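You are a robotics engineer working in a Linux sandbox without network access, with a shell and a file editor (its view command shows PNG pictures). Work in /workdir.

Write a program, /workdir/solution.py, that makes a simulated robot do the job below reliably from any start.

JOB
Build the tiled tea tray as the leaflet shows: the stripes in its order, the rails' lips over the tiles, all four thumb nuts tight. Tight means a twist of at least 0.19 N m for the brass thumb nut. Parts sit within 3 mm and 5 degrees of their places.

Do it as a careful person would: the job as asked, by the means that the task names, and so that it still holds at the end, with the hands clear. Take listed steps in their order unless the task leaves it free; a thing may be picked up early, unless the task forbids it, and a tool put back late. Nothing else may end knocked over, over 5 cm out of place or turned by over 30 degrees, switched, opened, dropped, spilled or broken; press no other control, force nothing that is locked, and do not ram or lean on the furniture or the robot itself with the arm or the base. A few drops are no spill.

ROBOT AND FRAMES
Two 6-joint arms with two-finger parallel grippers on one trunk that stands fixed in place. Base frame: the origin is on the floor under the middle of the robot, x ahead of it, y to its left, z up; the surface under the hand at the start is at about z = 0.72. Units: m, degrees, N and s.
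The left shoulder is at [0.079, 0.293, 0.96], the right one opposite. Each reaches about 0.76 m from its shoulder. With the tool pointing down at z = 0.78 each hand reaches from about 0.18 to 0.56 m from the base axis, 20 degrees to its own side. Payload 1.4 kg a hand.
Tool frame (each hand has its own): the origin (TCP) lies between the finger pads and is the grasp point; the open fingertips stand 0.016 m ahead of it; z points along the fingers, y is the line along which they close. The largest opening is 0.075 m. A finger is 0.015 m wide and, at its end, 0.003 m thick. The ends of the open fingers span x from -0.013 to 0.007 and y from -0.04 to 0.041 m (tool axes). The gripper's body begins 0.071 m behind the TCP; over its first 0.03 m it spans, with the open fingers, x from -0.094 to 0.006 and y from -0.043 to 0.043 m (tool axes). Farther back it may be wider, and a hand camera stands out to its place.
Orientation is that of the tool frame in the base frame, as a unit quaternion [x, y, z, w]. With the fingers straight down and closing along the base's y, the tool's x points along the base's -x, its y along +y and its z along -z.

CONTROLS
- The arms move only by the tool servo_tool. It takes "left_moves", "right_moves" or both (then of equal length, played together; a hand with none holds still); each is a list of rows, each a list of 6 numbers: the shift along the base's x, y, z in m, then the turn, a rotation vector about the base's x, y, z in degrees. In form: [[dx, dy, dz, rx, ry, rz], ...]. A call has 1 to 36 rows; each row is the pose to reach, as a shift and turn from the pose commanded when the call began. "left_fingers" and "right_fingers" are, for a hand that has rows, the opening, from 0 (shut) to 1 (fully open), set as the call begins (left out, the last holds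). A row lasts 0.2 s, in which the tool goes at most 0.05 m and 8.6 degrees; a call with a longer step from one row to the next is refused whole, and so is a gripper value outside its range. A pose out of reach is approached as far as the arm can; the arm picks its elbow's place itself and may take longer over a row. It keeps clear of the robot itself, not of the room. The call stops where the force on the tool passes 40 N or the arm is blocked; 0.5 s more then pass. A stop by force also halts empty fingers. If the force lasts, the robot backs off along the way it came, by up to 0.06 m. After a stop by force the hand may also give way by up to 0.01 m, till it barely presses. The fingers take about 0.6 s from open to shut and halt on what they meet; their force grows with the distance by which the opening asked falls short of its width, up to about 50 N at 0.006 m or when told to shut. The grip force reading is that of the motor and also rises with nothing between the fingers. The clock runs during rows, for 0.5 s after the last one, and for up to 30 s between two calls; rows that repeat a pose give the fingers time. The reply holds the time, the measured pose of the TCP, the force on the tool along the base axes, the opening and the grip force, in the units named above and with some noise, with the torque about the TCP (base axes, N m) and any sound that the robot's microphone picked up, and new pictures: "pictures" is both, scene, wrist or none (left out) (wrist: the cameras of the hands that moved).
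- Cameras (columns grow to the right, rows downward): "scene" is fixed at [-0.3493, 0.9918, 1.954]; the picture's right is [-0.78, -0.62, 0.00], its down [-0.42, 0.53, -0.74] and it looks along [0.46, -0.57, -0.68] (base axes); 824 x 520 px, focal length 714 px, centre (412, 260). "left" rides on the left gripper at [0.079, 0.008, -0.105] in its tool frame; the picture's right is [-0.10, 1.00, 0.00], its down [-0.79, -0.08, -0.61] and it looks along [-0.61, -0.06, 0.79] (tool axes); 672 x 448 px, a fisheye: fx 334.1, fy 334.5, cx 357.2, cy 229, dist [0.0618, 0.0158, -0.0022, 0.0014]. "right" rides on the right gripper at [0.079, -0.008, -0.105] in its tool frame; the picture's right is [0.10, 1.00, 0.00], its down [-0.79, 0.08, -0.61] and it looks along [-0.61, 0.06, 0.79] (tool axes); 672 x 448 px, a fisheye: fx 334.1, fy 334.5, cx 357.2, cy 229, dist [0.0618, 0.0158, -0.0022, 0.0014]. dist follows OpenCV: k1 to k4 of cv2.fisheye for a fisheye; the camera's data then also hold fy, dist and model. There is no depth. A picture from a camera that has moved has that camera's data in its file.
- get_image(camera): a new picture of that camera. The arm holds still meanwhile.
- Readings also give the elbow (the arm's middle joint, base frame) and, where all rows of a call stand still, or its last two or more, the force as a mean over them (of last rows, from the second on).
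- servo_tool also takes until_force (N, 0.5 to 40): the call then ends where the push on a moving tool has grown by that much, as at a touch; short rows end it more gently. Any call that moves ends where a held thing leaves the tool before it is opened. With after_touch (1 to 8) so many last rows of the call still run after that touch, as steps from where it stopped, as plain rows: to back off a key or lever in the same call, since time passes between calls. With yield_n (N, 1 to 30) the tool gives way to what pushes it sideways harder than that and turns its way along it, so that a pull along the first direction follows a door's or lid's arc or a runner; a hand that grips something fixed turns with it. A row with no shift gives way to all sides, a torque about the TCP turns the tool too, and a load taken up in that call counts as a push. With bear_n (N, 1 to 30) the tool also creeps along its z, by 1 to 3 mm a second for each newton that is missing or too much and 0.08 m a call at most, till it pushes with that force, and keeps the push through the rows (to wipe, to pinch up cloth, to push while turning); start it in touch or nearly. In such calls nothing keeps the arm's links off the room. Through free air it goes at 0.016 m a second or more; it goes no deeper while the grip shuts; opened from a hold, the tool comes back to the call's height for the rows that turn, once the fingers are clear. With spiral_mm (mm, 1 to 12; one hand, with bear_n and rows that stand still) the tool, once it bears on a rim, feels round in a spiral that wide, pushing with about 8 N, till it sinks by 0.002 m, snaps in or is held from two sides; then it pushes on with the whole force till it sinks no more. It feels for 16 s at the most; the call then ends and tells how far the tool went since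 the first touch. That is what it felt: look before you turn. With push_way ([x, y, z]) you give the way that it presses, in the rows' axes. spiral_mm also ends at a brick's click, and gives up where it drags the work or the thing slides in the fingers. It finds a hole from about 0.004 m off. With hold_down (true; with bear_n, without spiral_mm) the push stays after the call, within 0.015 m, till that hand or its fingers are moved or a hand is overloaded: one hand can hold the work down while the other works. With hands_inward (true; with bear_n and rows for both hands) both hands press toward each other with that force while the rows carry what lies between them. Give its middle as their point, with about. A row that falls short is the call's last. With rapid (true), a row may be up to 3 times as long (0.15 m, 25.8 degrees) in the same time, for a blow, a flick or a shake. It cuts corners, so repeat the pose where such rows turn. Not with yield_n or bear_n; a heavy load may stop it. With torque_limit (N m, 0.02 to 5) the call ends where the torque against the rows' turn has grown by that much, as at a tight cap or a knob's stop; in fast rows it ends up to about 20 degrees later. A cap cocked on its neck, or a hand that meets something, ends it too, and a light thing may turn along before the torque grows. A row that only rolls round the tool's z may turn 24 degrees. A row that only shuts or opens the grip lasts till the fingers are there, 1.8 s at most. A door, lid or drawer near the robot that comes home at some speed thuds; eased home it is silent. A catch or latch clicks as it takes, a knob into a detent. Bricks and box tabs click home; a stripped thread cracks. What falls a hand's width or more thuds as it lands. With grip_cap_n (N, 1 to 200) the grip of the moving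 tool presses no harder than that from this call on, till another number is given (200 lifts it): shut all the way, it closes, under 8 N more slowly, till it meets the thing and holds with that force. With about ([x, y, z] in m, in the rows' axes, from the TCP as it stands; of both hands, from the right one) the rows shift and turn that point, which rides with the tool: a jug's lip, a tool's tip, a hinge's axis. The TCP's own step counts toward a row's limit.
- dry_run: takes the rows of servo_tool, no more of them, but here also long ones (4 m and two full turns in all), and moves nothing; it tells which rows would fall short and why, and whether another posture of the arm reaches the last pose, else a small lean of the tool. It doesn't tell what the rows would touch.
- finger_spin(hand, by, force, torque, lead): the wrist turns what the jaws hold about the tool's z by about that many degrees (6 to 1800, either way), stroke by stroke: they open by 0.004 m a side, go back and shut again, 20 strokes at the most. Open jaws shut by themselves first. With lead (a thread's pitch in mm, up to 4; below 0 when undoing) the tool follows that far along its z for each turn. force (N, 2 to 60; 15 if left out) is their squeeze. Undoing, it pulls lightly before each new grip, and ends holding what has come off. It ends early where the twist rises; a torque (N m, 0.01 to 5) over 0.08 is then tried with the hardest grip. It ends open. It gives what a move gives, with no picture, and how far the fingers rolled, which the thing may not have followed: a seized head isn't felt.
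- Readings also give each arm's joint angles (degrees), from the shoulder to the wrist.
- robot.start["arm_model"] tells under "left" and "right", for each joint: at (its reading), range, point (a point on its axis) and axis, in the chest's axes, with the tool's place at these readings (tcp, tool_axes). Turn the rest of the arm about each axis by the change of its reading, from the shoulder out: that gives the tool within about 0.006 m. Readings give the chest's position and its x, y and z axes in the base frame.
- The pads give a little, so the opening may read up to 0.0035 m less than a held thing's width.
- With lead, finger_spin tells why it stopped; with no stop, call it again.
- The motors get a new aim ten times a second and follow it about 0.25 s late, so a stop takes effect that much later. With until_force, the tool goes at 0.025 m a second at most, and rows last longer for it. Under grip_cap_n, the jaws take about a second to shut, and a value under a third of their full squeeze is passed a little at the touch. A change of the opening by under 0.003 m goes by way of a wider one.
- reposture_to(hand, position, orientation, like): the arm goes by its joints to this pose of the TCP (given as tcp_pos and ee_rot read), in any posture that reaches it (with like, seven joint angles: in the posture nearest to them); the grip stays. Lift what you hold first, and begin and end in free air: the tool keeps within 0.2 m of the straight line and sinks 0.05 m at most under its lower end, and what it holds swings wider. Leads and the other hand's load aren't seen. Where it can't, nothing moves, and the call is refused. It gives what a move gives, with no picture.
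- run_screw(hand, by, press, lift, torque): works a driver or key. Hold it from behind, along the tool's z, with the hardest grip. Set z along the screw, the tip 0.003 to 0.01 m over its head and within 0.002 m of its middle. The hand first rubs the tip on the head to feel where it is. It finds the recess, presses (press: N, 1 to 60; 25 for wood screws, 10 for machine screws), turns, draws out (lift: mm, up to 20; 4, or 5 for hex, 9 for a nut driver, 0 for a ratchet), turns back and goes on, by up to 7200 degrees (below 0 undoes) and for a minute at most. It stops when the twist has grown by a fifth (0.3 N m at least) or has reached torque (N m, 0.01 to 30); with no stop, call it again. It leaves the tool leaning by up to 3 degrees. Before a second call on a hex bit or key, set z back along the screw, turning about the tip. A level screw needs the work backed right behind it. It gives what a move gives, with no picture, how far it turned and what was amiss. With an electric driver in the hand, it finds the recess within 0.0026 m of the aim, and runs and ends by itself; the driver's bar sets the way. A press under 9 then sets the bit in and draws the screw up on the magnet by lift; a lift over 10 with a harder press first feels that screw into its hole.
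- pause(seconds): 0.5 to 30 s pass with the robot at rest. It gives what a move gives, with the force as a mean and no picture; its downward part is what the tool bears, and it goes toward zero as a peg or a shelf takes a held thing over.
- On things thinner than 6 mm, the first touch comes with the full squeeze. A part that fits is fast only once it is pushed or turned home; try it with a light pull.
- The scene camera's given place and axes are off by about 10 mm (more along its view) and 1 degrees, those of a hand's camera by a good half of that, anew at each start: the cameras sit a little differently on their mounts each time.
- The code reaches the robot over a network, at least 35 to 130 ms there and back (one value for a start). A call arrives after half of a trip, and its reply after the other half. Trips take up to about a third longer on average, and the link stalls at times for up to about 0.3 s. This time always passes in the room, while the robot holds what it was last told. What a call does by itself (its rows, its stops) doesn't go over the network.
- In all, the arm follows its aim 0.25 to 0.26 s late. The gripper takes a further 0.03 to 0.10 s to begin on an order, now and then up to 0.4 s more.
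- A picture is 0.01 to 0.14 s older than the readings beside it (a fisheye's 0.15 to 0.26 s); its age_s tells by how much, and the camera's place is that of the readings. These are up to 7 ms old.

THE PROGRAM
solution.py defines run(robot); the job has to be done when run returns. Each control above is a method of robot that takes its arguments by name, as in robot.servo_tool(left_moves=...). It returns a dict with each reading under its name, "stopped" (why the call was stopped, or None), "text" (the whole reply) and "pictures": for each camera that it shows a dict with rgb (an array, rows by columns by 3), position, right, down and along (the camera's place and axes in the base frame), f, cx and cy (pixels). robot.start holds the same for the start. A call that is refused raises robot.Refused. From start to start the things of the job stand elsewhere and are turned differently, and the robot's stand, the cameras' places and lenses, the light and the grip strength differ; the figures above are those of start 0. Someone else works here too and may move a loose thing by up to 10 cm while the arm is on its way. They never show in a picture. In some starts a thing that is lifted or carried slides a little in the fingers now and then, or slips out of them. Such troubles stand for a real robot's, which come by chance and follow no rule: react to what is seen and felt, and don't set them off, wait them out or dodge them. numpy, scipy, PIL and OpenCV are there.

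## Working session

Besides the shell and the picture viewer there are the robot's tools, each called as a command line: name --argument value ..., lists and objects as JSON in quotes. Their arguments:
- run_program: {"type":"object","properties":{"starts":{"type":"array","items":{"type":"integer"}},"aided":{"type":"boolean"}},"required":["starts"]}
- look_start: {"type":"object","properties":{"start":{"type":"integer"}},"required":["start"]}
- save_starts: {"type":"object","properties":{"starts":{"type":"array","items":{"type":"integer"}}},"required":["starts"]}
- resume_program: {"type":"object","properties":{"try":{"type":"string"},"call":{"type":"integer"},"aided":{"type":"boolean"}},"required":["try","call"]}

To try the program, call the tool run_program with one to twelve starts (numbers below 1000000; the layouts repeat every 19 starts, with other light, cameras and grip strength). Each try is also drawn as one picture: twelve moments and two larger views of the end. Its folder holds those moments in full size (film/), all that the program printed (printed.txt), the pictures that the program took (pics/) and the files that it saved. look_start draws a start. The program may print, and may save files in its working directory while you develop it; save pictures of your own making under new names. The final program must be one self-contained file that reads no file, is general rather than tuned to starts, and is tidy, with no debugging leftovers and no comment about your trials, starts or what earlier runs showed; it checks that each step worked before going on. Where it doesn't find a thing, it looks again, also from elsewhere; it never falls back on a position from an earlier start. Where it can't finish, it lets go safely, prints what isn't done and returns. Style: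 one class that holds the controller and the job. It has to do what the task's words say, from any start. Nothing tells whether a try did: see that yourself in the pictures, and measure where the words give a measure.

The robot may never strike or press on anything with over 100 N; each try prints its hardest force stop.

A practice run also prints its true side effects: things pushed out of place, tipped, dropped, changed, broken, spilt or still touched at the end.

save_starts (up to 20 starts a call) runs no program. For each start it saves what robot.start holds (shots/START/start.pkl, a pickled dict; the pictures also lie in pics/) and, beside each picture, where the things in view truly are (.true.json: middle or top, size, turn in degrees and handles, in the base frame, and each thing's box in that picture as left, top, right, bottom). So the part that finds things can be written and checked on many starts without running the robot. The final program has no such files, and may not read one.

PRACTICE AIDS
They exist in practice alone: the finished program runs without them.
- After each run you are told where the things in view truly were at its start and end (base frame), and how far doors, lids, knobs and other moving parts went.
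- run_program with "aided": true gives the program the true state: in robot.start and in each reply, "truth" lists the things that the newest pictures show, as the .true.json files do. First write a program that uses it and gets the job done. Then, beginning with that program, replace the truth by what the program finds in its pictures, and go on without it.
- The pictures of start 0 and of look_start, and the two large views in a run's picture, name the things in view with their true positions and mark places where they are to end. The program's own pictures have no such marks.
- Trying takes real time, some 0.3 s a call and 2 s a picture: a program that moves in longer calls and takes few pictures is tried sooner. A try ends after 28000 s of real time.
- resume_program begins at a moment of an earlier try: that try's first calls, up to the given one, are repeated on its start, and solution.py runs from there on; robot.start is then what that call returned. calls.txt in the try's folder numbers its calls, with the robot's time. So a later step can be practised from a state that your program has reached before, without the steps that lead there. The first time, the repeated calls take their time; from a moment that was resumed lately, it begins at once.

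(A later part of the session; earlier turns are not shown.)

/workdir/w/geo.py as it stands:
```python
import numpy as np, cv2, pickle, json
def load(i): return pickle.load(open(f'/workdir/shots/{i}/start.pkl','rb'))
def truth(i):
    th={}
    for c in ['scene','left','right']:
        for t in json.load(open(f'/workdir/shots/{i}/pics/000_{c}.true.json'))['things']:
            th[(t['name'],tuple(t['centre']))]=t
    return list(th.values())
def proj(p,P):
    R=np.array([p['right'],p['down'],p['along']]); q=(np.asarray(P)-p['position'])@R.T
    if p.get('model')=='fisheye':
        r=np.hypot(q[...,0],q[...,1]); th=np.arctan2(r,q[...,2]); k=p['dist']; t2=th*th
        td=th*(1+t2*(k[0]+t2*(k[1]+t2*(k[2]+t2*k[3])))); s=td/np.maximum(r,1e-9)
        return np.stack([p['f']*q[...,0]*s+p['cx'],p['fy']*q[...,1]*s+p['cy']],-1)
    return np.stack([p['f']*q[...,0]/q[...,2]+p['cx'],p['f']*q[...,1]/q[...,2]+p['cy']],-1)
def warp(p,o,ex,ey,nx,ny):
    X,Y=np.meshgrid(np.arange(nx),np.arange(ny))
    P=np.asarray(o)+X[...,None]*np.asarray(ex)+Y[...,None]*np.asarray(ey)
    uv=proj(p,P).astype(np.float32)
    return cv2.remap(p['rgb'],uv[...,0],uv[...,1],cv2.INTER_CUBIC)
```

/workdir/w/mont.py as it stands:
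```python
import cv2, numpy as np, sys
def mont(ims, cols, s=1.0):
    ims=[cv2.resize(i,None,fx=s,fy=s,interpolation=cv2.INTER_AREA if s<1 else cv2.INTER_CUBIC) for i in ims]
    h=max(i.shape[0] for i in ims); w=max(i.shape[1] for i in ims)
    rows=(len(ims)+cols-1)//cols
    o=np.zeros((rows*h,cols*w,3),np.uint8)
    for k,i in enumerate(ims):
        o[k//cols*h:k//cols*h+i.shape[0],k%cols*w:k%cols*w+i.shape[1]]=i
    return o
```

```bash
cd /workdir; cat src/g_handling.py src/h_job.py
```

```text
    # ------------------------------------------------------------ looking

    def others(self, *parts):
        """Everything that the hand could meet, apart from those parts."""
        return without(self.things() + self.mats + self.clutter, *parts, *(arm.held for arm in self.arms.values()))

    def over_board(self, pose, margin=0.0):
        return (np.abs(apply(inverse(self.board.pose), pose[:3, 3])[:2]) < self.board.size[:2] / 2 + margin).all()

    def look(self, arm, reply=None, focus=None, at_board=None):
        """Corrects the tool's pose on a picture, and measures the held part and the parts nearby.
        The focus is a part that may lie a few millimetres off; it gets its merit noted."""
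        view = self.view_of(arm, reply or self.move(arm, rest=2, picture=True))
        old = self.tool(arm)  #dbg
        if arm.held:
            self.fit_held(arm, view)
            mask_part(view, arm.held)
        tool = self.tool(arm)
        at_board = self.over_board(focus.pose if focus else tool, 0.01) if at_board is None else at_board
        pivot = np.r_[tool[:2, 3], TABLE + 0.02]
        around = [thing for thing in self.things() if thing is not arm.held
                  and norm(thing.pose[:3, 3] - pivot) < 0.2 + thing.size[0] / 2 + (thing is self.board)]
        near = [thing for thing in around if self.over_board(thing.pose) == at_board]
        anchors = [thing for thing in near if thing.play < 0.5 or not at_board]
        freedom = freedom_of(2, 2, 1.2, 0.3, 0.3, 0.4)
        edges = list(filter(None, (measure(view, thing, without(around, thing), 12) for thing in anchors)))
        if edges:
            view.pose = nudged(view.pose, -search_step(edges, pivot, freedom, 12), pivot)
        if at_board:
            polish([view], anchors, [(view, freedom, pivot)], without(around, *anchors), (2.0, 1.2))
        if focus:
            focus.merit = fit_loose([view], focus, self.others(focus), without(around, focus), 2.0, 12)
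            settle_part(focus, self.others(focus))
        movable = [part for part in near if part.play > 0]
        before = [part.pose for part in movable]
        free = [(view, freedom, pivot)] + [(part, part_freedom(part), part.pose[:3, 3].copy()) for part in movable]
        polish([view], near, free, without(around, *near), (2.0, 1.3, 1.0))
        for part, pose in zip(movable, before):
            if part is not focus and (part.play < 0.5 or clearness([view], part, without(around, part)) < 0.5):
                part.pose = pose
        arm.fix = view.pose @ inverse(true_tool(arm.foot, arm.errors, arm.read) @ arm.mount)
        if at_board:
            self.follow_board(arm, view)
        if arm.held:
            arm.held.pose = self.tool(arm) @ arm.grip
        dbg_look(self, arm, view, old, focus, around)  #dbg
        return view

    def follow_board(self, arm, view):
        """A correction that is larger than the arm's errors means that the board has slid."""
        raw = true_tool(arm.foot, arm.errors, arm.read)
        step = difference(raw, self.tool(arm)) * (1, 1, 0, 0, 0, 1)
        if norm(step[:2]) > 0.003 or abs(step[5]) > 0.8 * DEG:
            slide = nudged(np.eye(4), 0.7 * step, self.tool(arm)[:3, 3])
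            dbg('board slid', mmdeg(step))  #dbg
            for thing in [thing for thing in self.things() if self.over_board(thing.pose)] + [view]:
                thing.pose = slide @ thing.pose
            arm.fix = slide @ arm.fix

    def fit_held(self, arm, view):
        """Measures how the held part sits in the fingers: as it was gripped, or else as it has slid."""
        part, tool = arm.held, self.tool(arm)
        pivot, turns, tries = apply(tool, (0, 0, TIP - 0.003)), part.kind != 'nut', []
        for grip, slide, swing, reach in ((arm.first_grip, 1.2, 1.0, 9), (arm.grip, 5.0, 5.0, 24)):
            part.pose = tool @ grip
            shift_to_edges([view], part, [], freedom_of(slide, 0.3, 0.4 * slide, 0, swing, 0.4 * turns, axes=part.pose), reach, pivot)
            freedom = freedom_of(1.2, 0.3, 0.5, 0.2, 0.8, 0.4 * turns, axes=part.pose)
            polish([view], [part], [(part, freedom, pivot)])
            tries.append((clearness([view], part, []) - 0.08 * len(tries), part.pose))
            if tries[0][0] > 0.65:
                break
        part.merit, part.pose = max(tries, key=lambda attempt: attempt[0])
        arm.grip = inverse(tool) @ part.pose

    # ------------------------------------------------------------ planning

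    def strain(self, arm, part, pose, grips, opening=None, turns=None):
        """What each grip costs the arm on the part at that pose (infinite where it can't be had), and
        the best turn of the part for it.  With an opening, the hand must also stay clear of things."""
        turns = symmetries(part) if turns is None else turns
        tools = pose @ turns[:, None] @ grips
        room = np.minimum(self.room(arm, tools), self.room(arm, rigid(HOVER * UP) @ tools) + 3 * DEG)
        joints = joints_for(arm.foot, arm.errors, tools)[0]
        costs = np.where(room > 1.5 * DEG, np.maximum(1 - room / (12 * DEG), 0) * 2 + (joints[..., 5] / 2) ** 2, np.inf)
        if opening is not None:
            open_to = np.isfinite(costs)
            costs[open_to] += np.where(hand_clear(tools[open_to], opening, self.others(part)), 0, np.inf)
        return costs.min(0), turns[costs.argmin(0)]

    def carries(self, arm, part, start, goal, grips, careful=True):
        """The cheapest way for the arm to take the part from one pose to another, or None."""
        opening = grip_width(part) + 2 * PLAY if careful else None
        costs, turns = self.strain(arm, part, start, grips.poses, opening)
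        good = np.flatnonzero(np.isfinite(costs))
        if not len(good):
            return None
        more, last = self.strain(arm, part, goal, grips.poses[good], opening and opening - PLAY)
        total = grips.costs[good] + costs[good] + more
        best = total.argmin()
        if np.isinf(total[best]):
            return None
        return Record(arm=arm, cost=total[best], turn=turns[good[best]], grip=grips.poses[good[best]], last=last[best])

    def cheapest(self, part, start, goal, grips, careful=True):
        plans = [self.carries(arm, part, start, goal, grips, careful) for arm in self.workers]
        return min(filter(None, plans), key=lambda plan: plan.cost, default=None)

    def staging_spots(self, part):
        """Level poses on the board where the part may be put down for a new grip."""
        things, spots = self.others(part), []
        yaws = (0,) if part.kind == 'nut' else np.arange(0, 2 * np.pi / len(symmetries(part)), 15 * DEG)
        for u, v, yaw in itertools.product(np.arange(-0.1, 0.11, 0.025), (-0.035, 0, 0.035), yaws):
            spot = level_spot(part, *apply(self.board.pose, (u, v, 0))[:2], yaw_of(self.board.pose) + yaw, things)
            if spot is not None and spot[2, 3] < TABLE + FLOOR + TILE_HEIGHT + 0.002:
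                spots.append(spot)
        return spots

    def plan_carry(self, part, goal):
        """The next carry on the part's way to the goal: there at once, or to a spot for a new grip."""
        grips = grips_on(part)
        square = Record(poses=grips.poses[grips.square], costs=grips.costs[grips.square])
        direct = self.cheapest(part, part.pose, goal, square)
        if direct:
            direct.spot = None
            if direct.cost < 4.5:
                return direct
        opening = grip_width(part) + 2 * PLAY
        costs = np.min([self.strain(arm, part, part.pose, grips.poses, opening)[0] for arm in self.workers], 0) + grips.costs
        order = np.argsort(costs)[:min(np.isfinite(costs).sum(), 80)]
        if not len(order):
            return None
        first, routes = Record(poses=grips.poses[order], costs=grips.costs[order]), []
        for spot in self.staging_spots(part):
            legs = [self.cheapest(part, part.pose, spot, first, False), self.cheapest(part, spot, goal, square, False)]
            if all(legs):
                routes.append((legs[0].cost + legs[1].cost + 6 * norm((spot - self.board.pose)[:2, 3]), spot))
        for cost, spot in sorted(routes, key=lambda route: route[0])[:20]:
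            if direct and direct.cost < cost + 2.5:
                break
            plan = self.cheapest(part, part.pose, spot, first)
            if plan and self.cheapest(part, spot, goal, square):
                plan.spot = spot
                return plan
        return direct

    # ------------------------------------------------------------ picking and putting

    def pick(self, part, plan):
        """Grips the part as planned and lifts it clear."""
        arm, width = plan.arm, grip_width(part)

        def grasp(height=0.0):
            return rigid(height * UP) @ part.pose @ plan.turn @ plan.grip

        self.look(arm, self.travel(arm, grasp(HOVER), gap=width + 2 * PLAY, rest=3, picture=True), part)
        if part.merit < 0.3:
            self.lost = part
            raise RuntimeError(f'the {part.kind} is not where it was')
        self.move(arm, grasp(0.012), grasp(), pace=0.4, rest=2)
        for _ in range(3):
            step = difference(grasp(), self.tool(arm))
            if norm(step[:2]) < 0.0012 and abs(step[2]) < 0.0005:
                break
            self.correct(arm, grasp())
        self.move(arm, gap=0, rest=3)
        dbg('gripped', name_of(part), 'gap', arm.gap / MM, 'of', width / MM)  #dbg
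        if not width - 0.004 < arm.gap < width + 0.012:
            self.lost = part
            raise RuntimeError(f'the fingers missed the {part.kind}')
        planned = inverse(plan.turn @ plan.grip)
        arm.first_grip = nudged(planned, difference(inverse(self.tool(arm)) @ part.pose, planned) * (1, 0, 1, 0, 1, 0))
        arm.held, arm.grip, part.fitted, part.play = part, arm.first_grip, False, 1.5
        self.move(arm, rigid(0.015 * UP) @ self.tool(arm), pace=0.25)

    def offer(self, arm, place, height=0.0):
        """The tool's pose that holds the part so high over a place on the board."""
        return rigid(height * UP) @ self.board.pose @ place @ inverse(arm.grip)

    def miss(self, part, place, height=0.0):
        """How far a part is from so high over its place: shifts and turns along its own axes."""
        return difference(inverse(rigid(height * UP) @ self.board.pose @ place) @ part.pose, np.eye(4))

    def bring(self, arm, place, height):
        """Carries the held part to so high over the place, and looks."""
        self.look(arm, self.travel(arm, self.offer(arm, place, height), rest=3, picture=True), at_board=True)

    def release(self, arm, place, play=PLAY, rise=HOVER):
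        """Lets go over the place, lifts the hand and measures where the part has come to lie."""
        part, arm.held = arm.held, None
        self.move(arm, gap=grip_width(part) + 2 * play, rest=2)
        part.pose = flat_pose(*part.pose[:2, 3], TABLE + place[2, 3], yaw_of(part.pose))
        self.look(arm, self.move(arm, rigid(rise * UP) @ self.tool(arm), pace=0.5, rest=3, picture=True), part)

    def stage(self, arm, place):
        """Lays the held part down on the board."""
        self.bring(arm, place, 0.015)
        self.move(arm, self.offer(arm, place, 0.0005), pace=0.2, rest=2)
        self.release(arm, place)

    def fetch(self, part, place, height=0.0):
        """Gets the part into a hand that can hold it so high over its place on the board.
        Returns that arm and the place, turned as the part will lie."""
        for _ in range(3):
            plan = self.plan_carry(part, rigid(height * UP) @ self.board.pose @ place)
            if plan is None:
                raise RuntimeError(f'the {part.kind} is out of reach')
            dbg_plan(part, plan)  #dbg
            turn, spot = plan.last @ inverse(plan.turn), plan.spot
            spot = None if spot is None else inverse(self.board.pose) @ spot @ turn
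            self.pick(part, plan)
            if spot is None:
                return plan.arm, place @ turn
            self.stage(plan.arm, spot)
        raise RuntimeError(f'no grip on the {part.kind} serves')

    def line_up(self, arm, place, height, tolerance, tries=6):
        """Holds the part so high over its place, as exactly as pictures tell."""
        lever = arm.held.size[0] / 2 * (arm.held.kind != 'nut')
        for index in range(tries):
            off = self.miss(arm.held, place, height)
            dbg('line_up', mmdeg(off))  #dbg
            worst = max(abs(off[0]), abs(off[1]) + 0.7 * lever * abs(off[5]), (abs(off[2]) + 0.5 * lever * abs(off[4])) / 2.5)
            if worst < tolerance * (1 + 0.12 * index):
                return True
            self.look(arm, self.correct(arm, self.offer(arm, place, height), picture=True), at_board=True)
        return False

    def plan_push(self, part, point, way, distance, tip_height):
        """The cheapest arm and tool pose with which to push the part from that point, or None."""
        poses, costs = push_poses(part, point, way, tip_height)
        path = [rigid(way * along + UP * up) for along, up in ((-PLAY, 0), (distance, 0), (distance / 2, 0), (-PLAY, 0.016))]
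        plans = []
        for arm in self.workers:
            room = np.min([self.room(arm, shift @ poses) for shift in path], 0)
            total = np.where(room > DEG, costs + 2 * np.maximum(1 - room / (12 * DEG), 0), np.inf)
            good = np.argsort(total)[:min(40, np.isfinite(total).sum())]
            for shift in path[:3]:
                good = good[hand_clear(shift @ poses[good], 0.0, self.others(part))]
            plans += [Record(arm=arm, pose=poses[index], cost=total[index]) for index in good[:1]]
        return min(plans, key=lambda plan: plan.cost, default=None)

    def push(self, part, point, way, distance, tip_height):
        """Pushes a part with the shut fingers; the point is on its upper edge."""
        plan = self.plan_push(part, point, way, distance, tip_height)
        if plan is None:
            raise RuntimeError(f'the fingers can not get at the {part.kind}')
        arm, touch = plan.arm, inverse(part.pose) @ plan.pose
        dbg('PUSH', name_of(part), arm.side, point * 1000, way, distance / MM, 'cost', plan.cost)  #dbg

        def at(along, up=0.0):
            return rigid(way * along + UP * up) @ part.pose @ touch

        self.look(arm, self.travel(arm, at(-PLAY, 0.016), gap=0, rest=3, picture=True), part)
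        self.move(arm, at(-PLAY), pace=0.25, rest=2)
        self.correct(arm, at(-PLAY))
        self.move(arm, at(distance), pace=0.15, rest=2)
        self.correct(arm, at(distance))
        self.move(arm, at(distance - 0.004), at(distance - 0.006, 0.016), pace=0.3)
        return arm

    # ------------------------------------------------------------ finding lost parts

    def forget(self, part):
        self.parts = [other for other in self.parts if other is not part]

    def nearest_arm(self, pose):
        return min(self.workers, key=lambda arm: self.distance(arm, pose))

    def scan(self, place, yaws=(-30, 30), distance=0.25):
        """Takes pictures of a place and finds the missing parts in them."""
        arm, views = self.nearest_arm(rigid(place)), []
        for yaw in yaws:
            goal = self.viewpoint(arm, np.r_[place[:2], TABLE], yaw * DEG, 12 * DEG, distance)
            if goal is not None:
                views.append(self.look(arm, self.travel(arm, goal, gap=0, rest=3, picture=True)))
        if views and self.missing():
            plan = plan_view(views, rigid(place), (0.24, 0.24))
            self.parts += find_parts(views, plan, self.missing(), self.things(), self.mats)
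        dbg('scan', place * 1000, 'missing', self.missing())  #dbg
        return views

    def search(self, name, near=None):
        """Looks for a missing part: where it was last, then all over the table."""
        way = -1 if name[0] == 'tile' else 1
        places = [] if near is None else [near]
        places += list(apply(self.board.pose, [(side * u, v, 0) for side in (way, -way) for u, v in (
            (0.27, 0.22), (0.08, 0.2), (0.3, 0.04), (0.42, 0.1), (0.42, -0.06), (0.1, -0.05))]))
        for place in places:
            self.scan(place)
            if name not in self.missing():
                return
        raise RuntimeError(f'a {name[0]} is not to be found')

    def recover(self):
        """After a mishap: empties the hands, and finds again what fell or was not in its place."""
        for arm in self.workers:
            if arm.held and arm.gap > grip_width(arm.held) - 0.006:
                self.stage(arm, self.staging_spots(arm.held)[0])
            elif arm.held:
                self.lost, arm.held = arm.held, None
        if self.lost:
            part, self.lost = self.lost, None
            self.forget(part)
            self.search((part.kind, part.colour), part.pose[:3, 3])

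    # ------------------------------------------------------------ the job

    def choose(self, kind, colour=None):
        """The loose part of that kind that lies highest, or else nearest to an arm."""
        for _ in range(2):
            parts = [part for part in self.parts if (part.kind, part.colour) == (kind, colour) and not part.fitted]
            if parts:
                return min(parts, key=lambda part: self.distance(self.nearest_arm(part.pose), part.pose)
                           - (part.pose[2, 3] > TABLE + FLOOR - MM))
            self.search((kind, colour))

    def lay_tile(self, index):
        """Lets the tile down beside its neighbour, slides it to its place and drops it the last bit."""
        tile, drop = self.choose('tile', STRIPES[index]), GRIP_DEPTH['tile'] + 0.0015
        arm, goal = self.fetch(tile, rigid(drop * UP) @ self.board.pose @ stripe_place(index))
        goal = rigid(-drop * UP) @ goal
        aside = rigid(self.board.pose[:3, 0] * 0.002 * (index > 0)) @ goal
        self.look(arm, self.travel(arm, self.offer(arm, aside, 0.02), rest=3, picture=True))
        self.move(arm, self.offer(arm, aside, drop), pace=0.3, rest=2)
        self.line_up(arm, goal, drop, 0.7 * MM)
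        self.release(arm, 0.003)
        tile.pose = flat_pose(*tile.pose[:2, 3], goal[2, 3], yaw_of(tile.pose))
        self.look(arm, self.move(arm, rigid(0.02 * UP) @ self.tool(arm), rest=3, picture=True), tile)
        dbg('TILE', index, mmdeg(difference(inverse(self.board.pose) @ tile.pose, inverse(self.board.pose) @ goal)))  #dbg
        tile.fitted = True

    def thread(self, kind, place):
        """Lowers a rail or a bar over its two studs."""
        part = self.choose(kind)
        arm, goal = self.fetch(part, self.board.pose @ place)
        top = STUD_TOP - place[2, 3]
        self.look(arm, self.travel(arm, self.offer(arm, goal, top + 0.008), rest=3, picture=True))
        dbg_save(self, 'over_' + kind, goal)  #dbg
        self.line_up(arm, goal, top + 0.002, 0.5 * MM, 4)
        for depth in (0.003, 0.008):
            self.look(arm, self.move(arm, self.offer(arm, goal, top - depth), pace=0.05, rest=3, picture=True))
            dbg('THREAD', depth, mmdeg(difference(part.pose, rigid(top * UP) @ goal)))  #dbg
        self.move(arm, self.offer(arm, goal, 0.001), pace=0.1, rest=2, until_force=15, may_stop=True)
        self.look(arm)
        dbg('THREAD down', mmdeg(difference(part.pose, goal)))  #dbg
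        self.release(arm)
        part.pose = goal
        self.look(arm, self.move(arm, rigid(0.04 * UP) @ self.tool(arm), rest=3, picture=True), part)
        dbg('THREAD end', mmdeg(difference(part.pose, goal)))  #dbg
        part.pose, part.fitted = goal, True

    def screw(self, place):
        """Sets a nut on its stud and turns it tight."""
        nut = self.choose('nut')
        top = STUD_TOP - place[2, 3]
        arm, goal = self.fetch(nut, rigid(top * UP) @ self.board.pose @ place)
        self.look(arm, self.travel(arm, self.offer(arm, goal, 0.008), rest=3, picture=True))
        dbg_save(self, 'over_nut', goal)  #dbg
        self.line_up(arm, goal, 0.002, 0.5 * MM, 4)
        self.look(arm, self.move(arm, self.offer(arm, goal, -0.003), pace=0.05, rest=3, picture=True))
        dbg('NUT set', mmdeg(difference(nut.pose, goal)))  #dbg
        dbg_save(self, 'on_nut', goal)  #dbg
        arm.held = None
        for _ in range(2):
            reply = self.robot.finger_spin(hand=arm.side, by=1800, force=15, torque=0.3, lead=0.8)
            self.take_readings(arm, reply)
            arm.command = arm.read
            dbg('SPIN', reply['text'].replace('\n', '; '))  #dbg
            self.look(arm)
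        raise KeyError

    def build(self):
        self.survey()
        self.carry_on()

    def carry_on(self):
        steps = [(self.lay_tile, index) for index in range(len(STRIPES))]
        steps += [(self.thread, 'rail', flat_pose(0, v * STUD_V, FRAME_TOP, np.pi * (v > 0))) for v in (-1, 1)]
        steps += [(self.thread, 'bar', flat_pose(u * STUD_U, 0, FRAME_TOP + RAIL_HEIGHT, np.pi / 2)) for u in (-1, 1)]
        steps += [(self.screw, flat_pose(u, v, FRAME_TOP + RAIL_HEIGHT + BAR_HEIGHT, 0)) for u, v in STUDS]
        for index, (step, *arguments) in list(enumerate(steps))[sum(part.fitted for part in self.parts):]:
            dbg_save(self, 'step%d' % index)  #dbg
            for attempt in range(4):
                try:
                    step(*arguments)
                    break
                except RuntimeError as error:
                    dbg('TROUBLE', index, error)  #dbg
                    if attempt == 3:
                        raise
                    self.recover()
```

```bash
cd /workdir; cat src/z_dev.py w/lib.py w/v.py w/u2.py; ls w runs | head -150; nproc; free -g
```

```text
# ---- development harness
import pickle as _pk, time as _tm, os as _os, traceback as _tb
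np.set_printoptions(suppress=True, precision=1, linewidth=200)
_S = Record(calls=0, t=0.0, log=None, live=False, truth=None, wall=_tm.time())
RESUME = None
MAIN = None


def _fmt(a):
    if isinstance(a, (float, np.floating)): return '%.2f' % a
    if isinstance(a, np.ndarray) and a.dtype.kind == 'f': return '[' + ' '.join('%.1f' % v for v in a.ravel()) + ']'
    return str(a)


def dbg(*a):
    line = '%4d %6.1f ' % (_S.calls, _S.t) + ' '.join(_fmt(x) for x in a)
    if _S.live: _S.log.write(line + '\n'); _S.log.flush()
    elif _S.log: print(line)


def mmdeg(step): return np.asarray(step) / np.repeat([MM, DEG], 3)
def name_of(p): return p.kind + '-' + p.colour if getattr(p, 'colour', None) else p.kind
def where(p): return np.r_[p[:3, 3] * 1000, yaw_of(p) / DEG]


def dbg_servo(self, arm, reply):
    dbg('   .', arm.side[0], where(arm.read @ DOWN), 'lag', mmdeg(difference(arm.read, arm.command)), 'F', arm.force, 'gap %.1f' % (arm.gap * 1000),
        reply['stopped'] or '', 'OOR' if 'out of reach' in reply['text'] else '', 'PIC' if reply.get('pictures') else '',
        [l for l in reply['text'].split('\n') if 'sound' in l.lower() or 'hear' in l.lower()] or '')


def dbg_plan(part, plan):
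    g = plan.grip @ DOWN
    dbg('PLAN', name_of(part), where(part.pose), plan.arm.side, 'cost', plan.cost, 'off', plan.grip[0, 3] / MM, 'rot', cv2.Rodrigues(g[:3, :3])[0].ravel() / DEG,
        'spot', None if plan.spot is None else where(plan.spot))


def dbg_look(self, arm, view, old, focus, near):
    tool = self.tool(arm); raw = true_tool(arm.foot, arm.errors, arm.read)
    sup = support([view], self.board, [t for t in near if t is not self.board])
    msg = ['look', mmdeg(difference(tool, old)), 'fix', mmdeg(difference(tool, raw))[:3], 'board', ' '.join('%d:%.2f/%d' % (g, a, n) for g, (a, n) in sup.items())]
    if focus: msg += ['focus', focus.merit, where(focus.pose), 'tilt', np.arccos(min(focus.pose[2, 2], 1)) / DEG]
    if arm.held:
        g = inverse(arm.grip)
        msg += ['held', arm.held.merit, g[:3, 3] / MM, cv2.Rodrigues((g @ about(2, np.pi * (g[0, 0] > 0)) @ DOWN)[:3, :3])[0].ravel() / DEG]
    dbg(*msg)
    if _S.live:
        with open('looks.pkl', 'ab') as f:
            _pk.dump((_S.calls, arm.side, view.pose, arm.wood, tool, arm.gap, [(t.kind, t.colour, t.pose) for t in self.things()]), f)


def dbg_fit(m): dbg('fit rms', len(m), np.sqrt((mmdeg(m) ** 2).mean(0)) * 10, '(x0.1)')


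def dbg_save(self, name, *extra):
    if _S.live:
        _os.makedirs('st', exist_ok=True)
        state = {k: v for k, v in vars(self).items() if k != 'robot'}
        _pk.dump((_S.calls, state, extra), open('st/%04d_%s.pkl' % (_S.calls, name), 'wb'))


class _Spy:
    def __init__(self, robot):
        self.r, self.start, self.Refused = robot, robot.start, robot.Refused
        self.f = open('replies.pkl', 'wb')
        self.keep('start', {}, robot.start)

    def keep(self, name, k, r):
        slim = dict(r)
        slim['pictures'] = {c: dict(p, rgb=cv2.imencode('.png', np.asarray(p['rgb']), [cv2.IMWRITE_PNG_COMPRESSION, 1])[1]) for c, p in (r.get('pictures') or {}).items()}
        _pk.dump((_S.calls, name, k, slim), self.f); self.f.flush()
        _S.t = r.get('t', _S.t)
        if r.get('truth'): _S.truth = r['truth']

    def __getattr__(self, name):
        def call(**k):
            r = getattr(self.r, name)(**k)
            _S.calls += 1
            self.keep(name, k, r)
            return r
        return call


def run(robot):
    _S.live, _S.log, _S.wall = True, open('log.txt', 'w'), _tm.time()
    cv2.setNumThreads(1)
    if RESUME:
        _S.calls, state, _ = _pk.load(open(RESUME, 'rb'))
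        b = TrayBuilder.__new__(TrayBuilder)
        vars(b).update(state)
        b.robot = _Spy(robot)
    else:
        b = TrayBuilder(_Spy(robot))
    try:
        (MAIN or TrayBuilder.build)(b)
    except Exception:
        dbg(_tb.format_exc()); print(_tb.format_exc()[-600:])
    dbg_save(b, 'end')
    print('calls', _S.calls, 't', _S.t, 'wall', round(_tm.time() - _S.wall), 'cpu', round(_tm.process_time()))
import sys,glob,pickle,json,time,os
sys.path.insert(0,'/workdir/w')
_src=''.join(open(_f).read() for _f in sorted(glob.glob('/workdir/src/[a-z]_*.py'))); open('/tmp/all%d.py'%os.getuid(),'w').write(_src)
exec(compile(_src,'/tmp/all%d.py'%os.getuid(),'exec'))
from mont import mont
from geo import load, truth
np.set_printoptions(suppress=True,precision=2,linewidth=190)
def show_rgb(view,gain=150):
    return (255*np.clip(balanced(view,view.image)[...,::-1]*np.array([.72,1,1.18])*gain/255,0,1)**.75).astype(np.uint8)
def draw(view,parts,scale=1,others=(),gain=150,mask=True):
    im=show_rgb(view,gain)
    if mask:
        cs,_=cv2.findContours(view.clear,cv2.RETR_LIST,cv2.CHAIN_APPROX_NONE); cv2.drawContours(im,cs,-1,(255,120,0),1)
    im=cv2.resize(im,None,fx=scale,fy=scale,interpolation=cv2.INTER_CUBIC)
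    for p in parts:
        e=measure(view,p,[q for q in (*parts,*others) if q is not p],3)
        if e is None: continue
        w,_=agreement(e,1.3)
        for u,k in zip(project(view,e.points),w):
            cv2.circle(im,tuple(np.round(((u+.5)*scale-.5)*16).astype(int).tolist()),int(14+5*scale),(0,255,0) if k>.35 else (0,0,255),-1,cv2.LINE_AA,4)
    return im
def plan_rgb(plan,gain=150):
    c=plan.colour; g=c[...,0]; b=(c[...,2]+g)  # log channels
    M=np.array([[0, 1, 0], [1, -1.7, 0.7], [0, -1, 1]])
    rgb=np.exp(c@np.linalg.inv(M).T)*plan.seen[...,None]
    return np.ascontiguousarray((255*np.clip(rgb[...,::-1]*np.array([.72,1,1.18])*gain/255,0,1)**.75).astype(np.uint8).transpose(1,0,2)[::-1])
def tpose(t):
    "true pose of a truth entry as a part"
    n=t['name']; c=t['centre']; a=t['yaw']*DEG; z=t['foot_top_z'][0]
    if 'board' in n: return make_part('board',pose=flat_pose(c[0],c[1],z,a))
    if 'tile' in n: return make_part('tile',n.split()[1],flat_pose(c[0],c[1],c[2]-.005,a+np.pi/2))
    if 'rail' in n: return make_part('rail',pose=flat_pose(c[0],c[1],z,a)@rigid((0,-.0025,0)))
    if 'bar' in n: return make_part('bar',pose=flat_pose(c[0],c[1],z,a+np.pi/2))
def rundir(r): return r if '/' in r else '/workdir/runs/'+r
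def replies(r,want=None):
    "call number -> (name, args, reply); pictures decoded only for the wanted calls"
    out={}; f=open(rundir(r)+'/replies.pkl','rb')
    while True:
        try: n,name,k,rep=pickle.load(f)
        except (EOFError,pickle.UnpicklingError): break
        if want is not None and n not in want: rep['pictures']={}
        for p in rep['pictures'].values(): p['rgb']=cv2.imdecode(p['rgb'],1)
        out[n]=(name,k,rep)
    return out
def state(path):
    n,st,extra=pickle.load(open(path,'rb'))
    b=TrayBuilder.__new__(TrayBuilder); vars(b).update(st); _S.calls=n
    return b,extra
def states(r,name): return sorted(glob.glob(rundir(r)+'/st/*_%s.pkl'%name))
S=_S
"python w/v.py run call[:x0,y0,w,h] ... [-s scale] [-n]  -> w/a.png"
from lib import *
def looks(run):
    out={}; f=open(rundir(run)+'/looks.pkl','rb')
    while True:
        try: r=pickle.load(f); out[r[0]]=r
        except EOFError: return out
def look_view(run,n,R=None,L=None):
    R=R or replies(run,[n]); L=L or looks(run)
    _,side,pose,wood,tool,gap,things=L[n]
    view=make_view(R[n][2]['pictures'][side],pose,wood); mask_hand(view,tool,gap)
    return view,[make_part(k,c,p) for k,c,p in things],tool
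if __name__=='__main__':
    a=sys.argv[1:]; scale=1.4; plain='-n' in a; cols=2
    if plain: a.remove('-n')
    if '-s' in a: i=a.index('-s'); scale=float(a[i+1]); del a[i:i+2]
    if '-c' in a: i=a.index('-c'); cols=int(a[i+1]); del a[i:i+2]
    ims=[]; run=None
    for c in a:
        if 'start' in c: run=c; continue
        n=int(c.split(':')[0]); R=replies(run,[n]); L=looks(run) if os.path.exists(rundir(run)+'/looks.pkl') else {}
        if n in L:
            view,parts,tool=look_view(run,n,R,L); im=draw(view,[] if plain else parts,scale,mask=False,gain=120)
        else: im=cv2.resize(list(R[n][2]['pictures'].values())[0]['rgb'][...,::-1],None,fx=scale,fy=scale,interpolation=cv2.INTER_CUBIC)
        if ':' in c:
            x,y,w,h=[int(int(v)*scale) for v in c.split(':')[1].split(',')]; im=im[y:y+h,x:x+w]
        im=np.ascontiguousarray(im); cv2.putText(im,str(n),(5,20),0,.7,(255,0,255),2); ims.append(im)
    cv2.imwrite('w/a.png',mont(ims,min(cols,len(ims))))
from lib import *
for l in map(int,sys.argv[1:]):
    b=TrayBuilder.__new__(TrayBuilder); vars(b).update(pickle.load(open('w/world%d.pkl'%l,'rb')))
    S.log=True; print('== layout',l)
    def go(part,goal,lift=0):
        for k in range(3):
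            t=time.time(); plan=b.plan_carry(part,rigid(lift*UP)@goal)
            if plan is None: print('   NONE',name_of(part),where(part.pose)); break
            if plan.spot is not None or plan.cost>2.5 or k: dbg_plan(part,plan)
            if time.time()-t>3: print('   time',time.time()-t)
            if plan.spot is None: break
            part.pose=plan.spot
        part.pose=goal; part.fitted=True
    B=b.board.pose
    for i in range(12):
        try: go(b.choose('tile',STRIPES[i]),B@stripe_place(i),.0065)
        except RuntimeError as e: b.parts.append(make_part('tile',STRIPES[i],B@stripe_place(i))); b.parts[-1].fitted=True
    for v in (-1,1): go(b.choose('rail'),B@flat_pose(0,v*STUD_V,FRAME_TOP,np.pi*(v>0)))
    for u in (-1,1):
        try: go(b.choose('bar'),B@flat_pose(u*STUD_U,0,FRAME_TOP+RAIL_HEIGHT,np.pi/2))
        except RuntimeError: pass
    for u,v in STUDS: go(b.choose('nut'),B@flat_pose(u,v,FRAME_TOP+RAIL_HEIGHT+BAR_HEIGHT,0))
runs:
002_start7
003_start0
004_start0
004_start13
004_start6
004_start7
005_start19
005_start20
005_start24
005_start31
005_start34
005_start36
006_start13
006_start18
006_start7
007_start18
007_start6
008_start18
008_start4
008_start6
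008_start7

w:
V.pkl
V2.pkl
V3.pkl
a.png
b.png
ba.py
ba2.py
ba3.py
cal.py
cal2.py
col.py
fing.pkl
fing.py
fing2.py
fit0.py
geo.py
kin.py
lay.py
layouts.txt
lib.py
m0.png
m1.png
m2.png
mont.py
ov.py
reach.py
reg.pkl
s1.py
s10.py
s11.py
s12.py
s13.py
s2.py
s3.py
s4.py
s5.py
s6.py
s7.py
s8.py
s9.py
show.py
sv.pkl
t1.py
t2.py
t3.py
t4.py
t5.py
t6.py
t7.py
u1.py
u2.py
u3.py
u4.py
v.py
world0.pkl
world1.pkl
world12.pkl
world15.pkl
world17.pkl
world5.pkl
x1.py
x2.py
x3.py
2
               total        used        free      shared  buff/cache   available
Mem:               3           0           3           0           0           3
Swap:              0           0           0
```

View /workdir/start0/pics/000_scene.png

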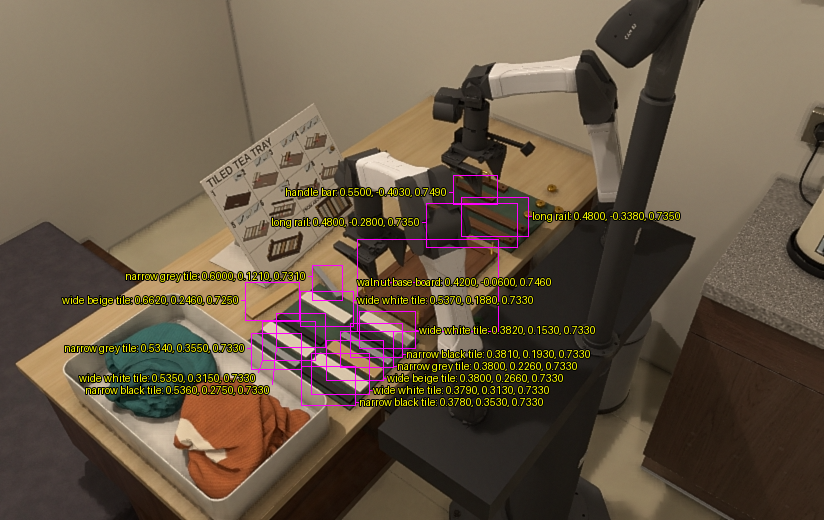

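```bash
cd /workdir; cat w/layouts.txt | head -60; ls runs/008_start6 runs/008_start6/st; tail -60 runs/008_start6/log.txt | cut -c1-220
```

```text
--- 0
   handle bar [0.55, -0.403, 0.749] [0.023, 0.188, 0.041] -90.0 0 [0.728, 0.769]
   long rail [0.48, -0.338, 0.735] [0.33, 0.028, 0.014] 0.0 0 [0.728, 0.742]
   long rail [0.48, -0.28, 0.735] [0.33, 0.028, 0.014] 0.0 0 [0.728, 0.742]
   narrow black tile [0.378, 0.353, 0.733] [0.016, 0.14, 0.01] -89.0 0 [0.728, 0.738]
   narrow black tile [0.381, 0.193, 0.733] [0.016, 0.14, 0.01] -89.0 0 [0.728, 0.738]
   narrow black tile [0.536, 0.275, 0.733] [0.016, 0.14, 0.01] -89.0 0 [0.728, 0.738]
   narrow grey tile [0.38, 0.226, 0.733] [0.016, 0.14, 0.01] -89.0 0 [0.728, 0.738]
   narrow grey tile [0.534, 0.355, 0.733] [0.016, 0.14, 0.01] -89.0 0 [0.728, 0.738]
   narrow grey tile [0.6, 0.121, 0.731] [0.016, 0.14, 0.01] -112.0 10 [0.72, 0.742]
   walnut base board [0.42, -0.06, 0.746] [0.33, 0.188, 0.052] -90.0 0 [0.72, 0.772]
   wide beige tile [0.38, 0.266, 0.733] [0.03, 0.14, 0.01] -89.0 0 [0.728, 0.738]
   wide beige tile [0.662, 0.246, 0.725] [0.03, 0.14, 0.01] -5.0 0 [0.72, 0.73]
   wide white tile [0.379, 0.313, 0.733] [0.03, 0.14, 0.01] -89.0 0 [0.728, 0.738]
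   wide white tile [0.382, 0.153, 0.733] [0.03, 0.14, 0.01] -89.0 0 [0.728, 0.738]
   wide white tile [0.535, 0.315, 0.733] [0.03, 0.14, 0.01] -89.0 0 [0.728, 0.738]
   wide white tile [0.537, 0.188, 0.733] [0.03, 0.14, 0.01] -89.0 0 [0.728, 0.738]
--- 1
   handle bar [0.21, -0.709, 0.749] [0.023, 0.188, 0.041] -135.0 0 [0.728, 0.769]
   long rail [0.207, -0.614, 0.735] [0.33, 0.028, 0.014] -45.0 0 [0.728, 0.742]
   long rail [0.248, -0.573, 0.735] [0.33, 0.028, 0.014] -45.0 0 [0.728, 0.742]
   narrow black tile [0.517, -0.165, 0.733] [0.016, 0.14, 0.01] -135.0 0 [0.728, 0.738]
   narrow black tile [0.63, -0.052, 0.733] [0.016, 0.14, 0.01] -135.0 0 [0.728, 0.738]
   narrow black tile [0.684, -0.219, 0.733] [0.016, 0.14, 0.01] -135.0 0 [0.728, 0.738]
   narrow grey tile [0.538, -0.383, 0.725] [0.016, 0.14, 0.01] 148.0 0 [0.72, 0.73]
   narrow grey tile [0.54, -0.142, 0.733] [0.016, 0.14, 0.01] -135.0 0 [0.728, 0.738]
   narrow grey tile [0.74, -0.162, 0.733] [0.016, 0.14, 0.01] -135.0 0 [0.728, 0.738]
   walnut base board [0.361, -0.375, 0.746] [0.33, 0.188, 0.052] -135.0 0 [0.72, 0.772]
   wide beige tile [0.568, -0.113, 0.733] [0.03, 0.14, 0.01] -135.0 0 [0.728, 0.738]
   wide beige tile [0.655, -0.247, 0.733] [0.03, 0.14, 0.01] -135.0 0 [0.728, 0.738]
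   wide white tile [0.488, -0.193, 0.733] [0.03, 0.14, 0.01] -135.0 0 [0.728, 0.738]
   wide white tile [0.601, -0.08, 0.733] [0.03, 0.14, 0.01] -135.0 0 [0.728, 0.738]
   wide white tile [0.615, -0.389, 0.731] [0.03, 0.14, 0.01] 139.0 5 [0.72, 0.742]
   wide white tile [0.712, -0.19, 0.733] [0.03, 0.14, 0.01] -135.0 0 [0.728, 0.738]
--- 2
   handle bar [0.55, -0.303, 0.749] [0.023, 0.188, 0.041] -90.0 0 [0.728, 0.769]
   long rail [0.48, -0.238, 0.735] [0.33, 0.028, 0.014] 0.0 0 [0.728, 0.742]
   long rail [0.48, -0.18, 0.735] [0.33, 0.028, 0.014] 0.0 0 [0.728, 0.742]
   narrow black tile [0.367, 0.466, 0.733] [0.016, 0.14, 0.01] 90.0 0 [0.728, 0.738]
   narrow black tile [0.382, 0.299, 0.733] [0.016, 0.14, 0.01] -90.0 0 [0.728, 0.738]
   narrow black tile [0.538, 0.379, 0.733] [0.016, 0.14, 0.01] -90.0 0 [0.728, 0.738]
   narrow grey tile [0.382, 0.332, 0.733] [0.016, 0.14, 0.01] -90.0 0 [0.728, 0.738]
   narrow grey tile [0.538, 0.252, 0.733] [0.016, 0.14, 0.01] -90.0 0 [0.728, 0.738]
   narrow grey tile [0.538, 0.459, 0.733] [0.016, 0.14, 0.01] -90.0 0 [0.728, 0.738]
   walnut base board [0.424, 0.046, 0.746] [0.33, 0.188, 0.052] -87.0 0 [0.72, 0.772]
   wide beige tile [0.382, 0.372, 0.733] [0.03, 0.14, 0.01] -90.0 0 [0.728, 0.738]
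   wide beige tile [0.614, 0.097, 0.725] [0.03, 0.14, 0.01] -78.0 0 [0.72, 0.73]
   wide white tile [0.382, 0.259, 0.733] [0.03, 0.14, 0.01] -90.0 0 [0.728, 0.738]
   wide white tile [0.382, 0.419, 0.733] [0.03, 0.14, 0.01] -90.0 0 [0.728, 0.738]
   wide white tile [0.538, 0.419, 0.733] [0.03, 0.14, 0.01] -90.0 0 [0.728, 0.738]
   wide white tile [0.597, 0.324, 0.733] [0.03, 0.14, 0.01] -81.0 0 [0.728, 0.738]
--- 3
   handle bar [0.55, -0.303, 0.749] [0.023, 0.188, 0.041] -90.0 0 [0.728, 0.769]
   long rail [0.48, -0.238, 0.735] [0.33, 0.028, 0.014] 0.0 0 [0.728, 0.742]
   long rail [0.48, -0.18, 0.735] [0.33, 0.028, 0.014] 0.0 0 [0.728, 0.742]
   narrow black tile [0.382, 0.299, 0.733] [0.016, 0.14, 0.01] -90.0 0 [0.728, 0.738]
   narrow black tile [0.382, 0.459, 0.733] [0.016, 0.14, 0.01] -90.0 0 [0.728, 0.738]
   narrow black tile [0.538, 0.379, 0.733] [0.016, 0.14, 0.01] -90.0 0 [0.728, 0.738]
   narrow grey tile [0.538, 0.459, 0.733] [0.016, 0.14, 0.01] -90.0 0 [0.728, 0.738]
   narrow grey tile [0.602, 0.161, 0.725] [0.016, 0.14, 0.01] 139.0 0 [0.72, 0.73]
runs/008_start6:
calls.txt
film
film.png
log.txt
looks.pkl
pics
printed.txt
replies.pkl
solution.py
st

runs/008_start6/st:
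0026_shots.pkl
0026_step0.pkl
0048_step1.pkl
0078_step2.pkl
0107_step3.pkl
0134_step4.pkl
0162_step5.pkl
0188_step6.pkl
0210_step7.pkl
0242_step8.pkl
0266_step9.pkl
0293_step10.pkl
0322_step11.pkl
0354_step12.pkl
0374_over_rail.pkl
0404_step13.pkl
0412_over_rail.pkl
0442_step14.pkl
0452_over_bar.pkl
0482_step15.pkl
0492_over_bar.pkl
0513_end.pkl
 498  801.2    . r [367.3 -163.1 789.7 1.9] lag [-8.9 -19.3 -2.4 -5.0 2.3 1.2] F [-2.8 -5.3 14.5] gap 22.4    
 499  802.2    . r [367.2 -162.3 789.4 1.8] lag [-10.1 -23.3 -0.9 -6.1 2.6 1.2] F [-0.8 -7.0 18.9] gap 22.4    
 500  803.2    . r [366.9 -161.7 789.1 2.0] lag [-11.6 -27.1 0.4 -7.1 3.0 1.2] F [-0.1 -8.2 22.7] gap 22.4    
 501  804.1    . r [366.9 -161.1 788.7 2.2] lag [-12.8 -30.6 1.6 -8.1 3.3 1.4] F [1.3 -9.4 26.1] gap 22.4    
 502  805.1    . r [366.9 -160.9 788.7 2.2] lag [-12.8 -30.4 1.6 -8.1 3.3 1.4] F [1.7 -9.9 25.1] gap 22.4   PIC 
 502  805.1 look [0.7 -1.8 3.4 -0.7 -0.2 0.3] fix [1.2 -13.8 7.4] board  held 0.75 [-1.9 -0.2 17.3] [-0.1 3.7 0.2]
 502  805.1 line_up [1.2 9.9 -5.7 2.7 1.0 -0.2]
 503  806.3    . r [366.2 -160.1 788.3 2.3] lag [-14.2 -34.3 3.9 -9.3 3.2 1.8] F [2.4 -10.4 30.0] gap 22.4    
 504  807.3    . r [365.1 -160.1 786.0 2.3] lag [-16.2 -38.5 4.2 -10.3 3.8 2.2] F [2.0 -11.7 30.9] gap 22.4    
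 505  808.2    . r [363.3 -155.8 785.3 2.3] lag [-19.6 -38.5 4.9 -10.1 4.4 2.3] F [3.7 -10.5 31.4] gap 22.4    
 506  809.2    . r [363.8 -155.5 785.0 2.2] lag [-21.5 -40.3 5.7 -10.2 4.9 2.4] F [3.4 -10.3 31.7] gap 22.4    
 507  810.1    . r [363.8 -155.3 785.0 2.2] lag [-21.5 -40.1 5.7 -10.2 5.0 2.4] F [2.6 -10.3 32.9] gap 22.4   PIC 
 507  810.1 look [2.1 -0.0 4.8 -0.2 -0.4 0.2] fix [3.5 -13.9 12.1] board  held 0.71 [-2.2 -0.1 17.1] [-0.1 4.8 0.2]
 507  810.1 line_up [1.9 3.8 -6.6 0.7 0.6 -0.3]
 508  811.3    . r [361.5 -162.1 790.2 2.8] lag [0.0 0.0 0.0 0.0 0.0 0.0] F [1.7 -1.2 12.7] gap 22.4 stopped in row 2 (right hand): the force on the tool passed its limit at 44 N (the readings are from after the stop); t
 508  811.3 TROUBLE 15 the right hand was stopped
 509  819.3    . r [365.5 20.4 766.6 -78.0] lag [3.1 7.8 -2.6 1.4 -1.8 -0.1] F [-0.8 -0.5 4.2] gap 22.4   PIC 
 509  819.3 look [0.9 -2.2 1.5 -0.4 -0.4 0.4] fix [0.9 -2.2 1.5] board  held 0.31 [-2.8 0.1 16.6] [-0.1 4.8 1.8]
 510  820.9    . r [363.2 20.2 759.8 -77.9] lag [0.8 4.7 6.6 0.9 -0.8 0.2] F [-2.3 -7.8 28.9] gap 22.4    
 511  822.0    . r [362.8 20.7 753.2 -77.9] lag [0.4 5.2 -0.0 1.0 -0.6 0.2] F [-0.5 -4.4 14.9] gap 34.2    
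 512  823.4    . r [366.2 25.7 771.1 -77.7] lag [2.9 5.2 -8.2 0.3 -1.4 -0.1] F [1.6 1.1 -1.6] gap 34.2   PIC 
 512  823.4 look [-0.2 1.4 1.9 0.4 -1.2 -0.2] fix [0.6 -0.8 3.3] board 4:0.05/2 focus 0.17 [384.2 9.9 740.9 -89.9] tilt 0.77
 512  823.4 PLAN bar [384.2 9.9 740.9 -89.9] right cost 0.17 off -0.00 rot [0.0 0.0 0.0] spot None
 513  824.5    . r [370.0 29.8 799.3 -77.3] lag [0.0 0.0 0.0 0.0 0.0 0.0] F [-2.4 -2.6 -0.1] gap 34.2  OOR  
 513  824.5 Traceback (most recent call last):
  File "solution.py", line 1692, in run
    (MAIN or TrayBuilder.build)(b)
    ~~~~~~~~~~~~~~~~~~~~~~~~~~~^^^
  File "solution.py", line 1578, in build
    self.carry_on()
    ~~~~~~~~~~~~~^^
  File "solution.py", line 1589, in carry_on
    step(*arguments)
    ~~~~^^^^^^^^^^^^
  File "solution.py", line 1539, in thread
    arm, goal = self.fetch(part, self.board.pose @ place)
                ~~~~~~~~~~^^^^^^^^^^^^^^^^^^^^^^^^^^^^^^^
  File "solution.py", line 1446, in fetch
    self.pick(part, plan)
    ~~~~~~~~~^^^^^^^^^^^^
  File "solution.py", line 1405, in pick
    self.look(arm, self.travel(arm, grasp(HOVER), gap=width + 2 * PLAY, rest=3, picture=True), part)
                   ~~~~~~~~~~~^^^^^^^^^^^^^^^^^^^^^^^^^^^^^^^^^^^^^^^^^^^^^^^^^^^^^^^^^^^^^^^
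  File "solution.py", line 1114, in travel
    return self.move(arm, self.lifted(arm, here, height), self.lifted(arm, goal, height), goal, **options)
           ~~~~~~~~~^^^^^^^^^^^^^^^^^^^^^^^^^^^^^^^^^^^^^^^^^^^^^^^^^^^^^^^^^^^^^^^^^^^^^^^^^^^^^^^^^^^^^^
  File "solution.py", line 1082, in move
    return self.servo(arm, commands, **options)
           ~~~~~~~~~~^^^^^^^^^^^^^^^^^^^^^^^^^^
  File "solution.py", line 1062, in servo
    reply = self.robot.servo_tool(**options)
  File "solution.py", line 1674, in call
    r = getattr(self.r, name)(**k)
           ~~~~~~~~~~~~^^
Refused: the rows must be a list of 1 to 36 entries
```

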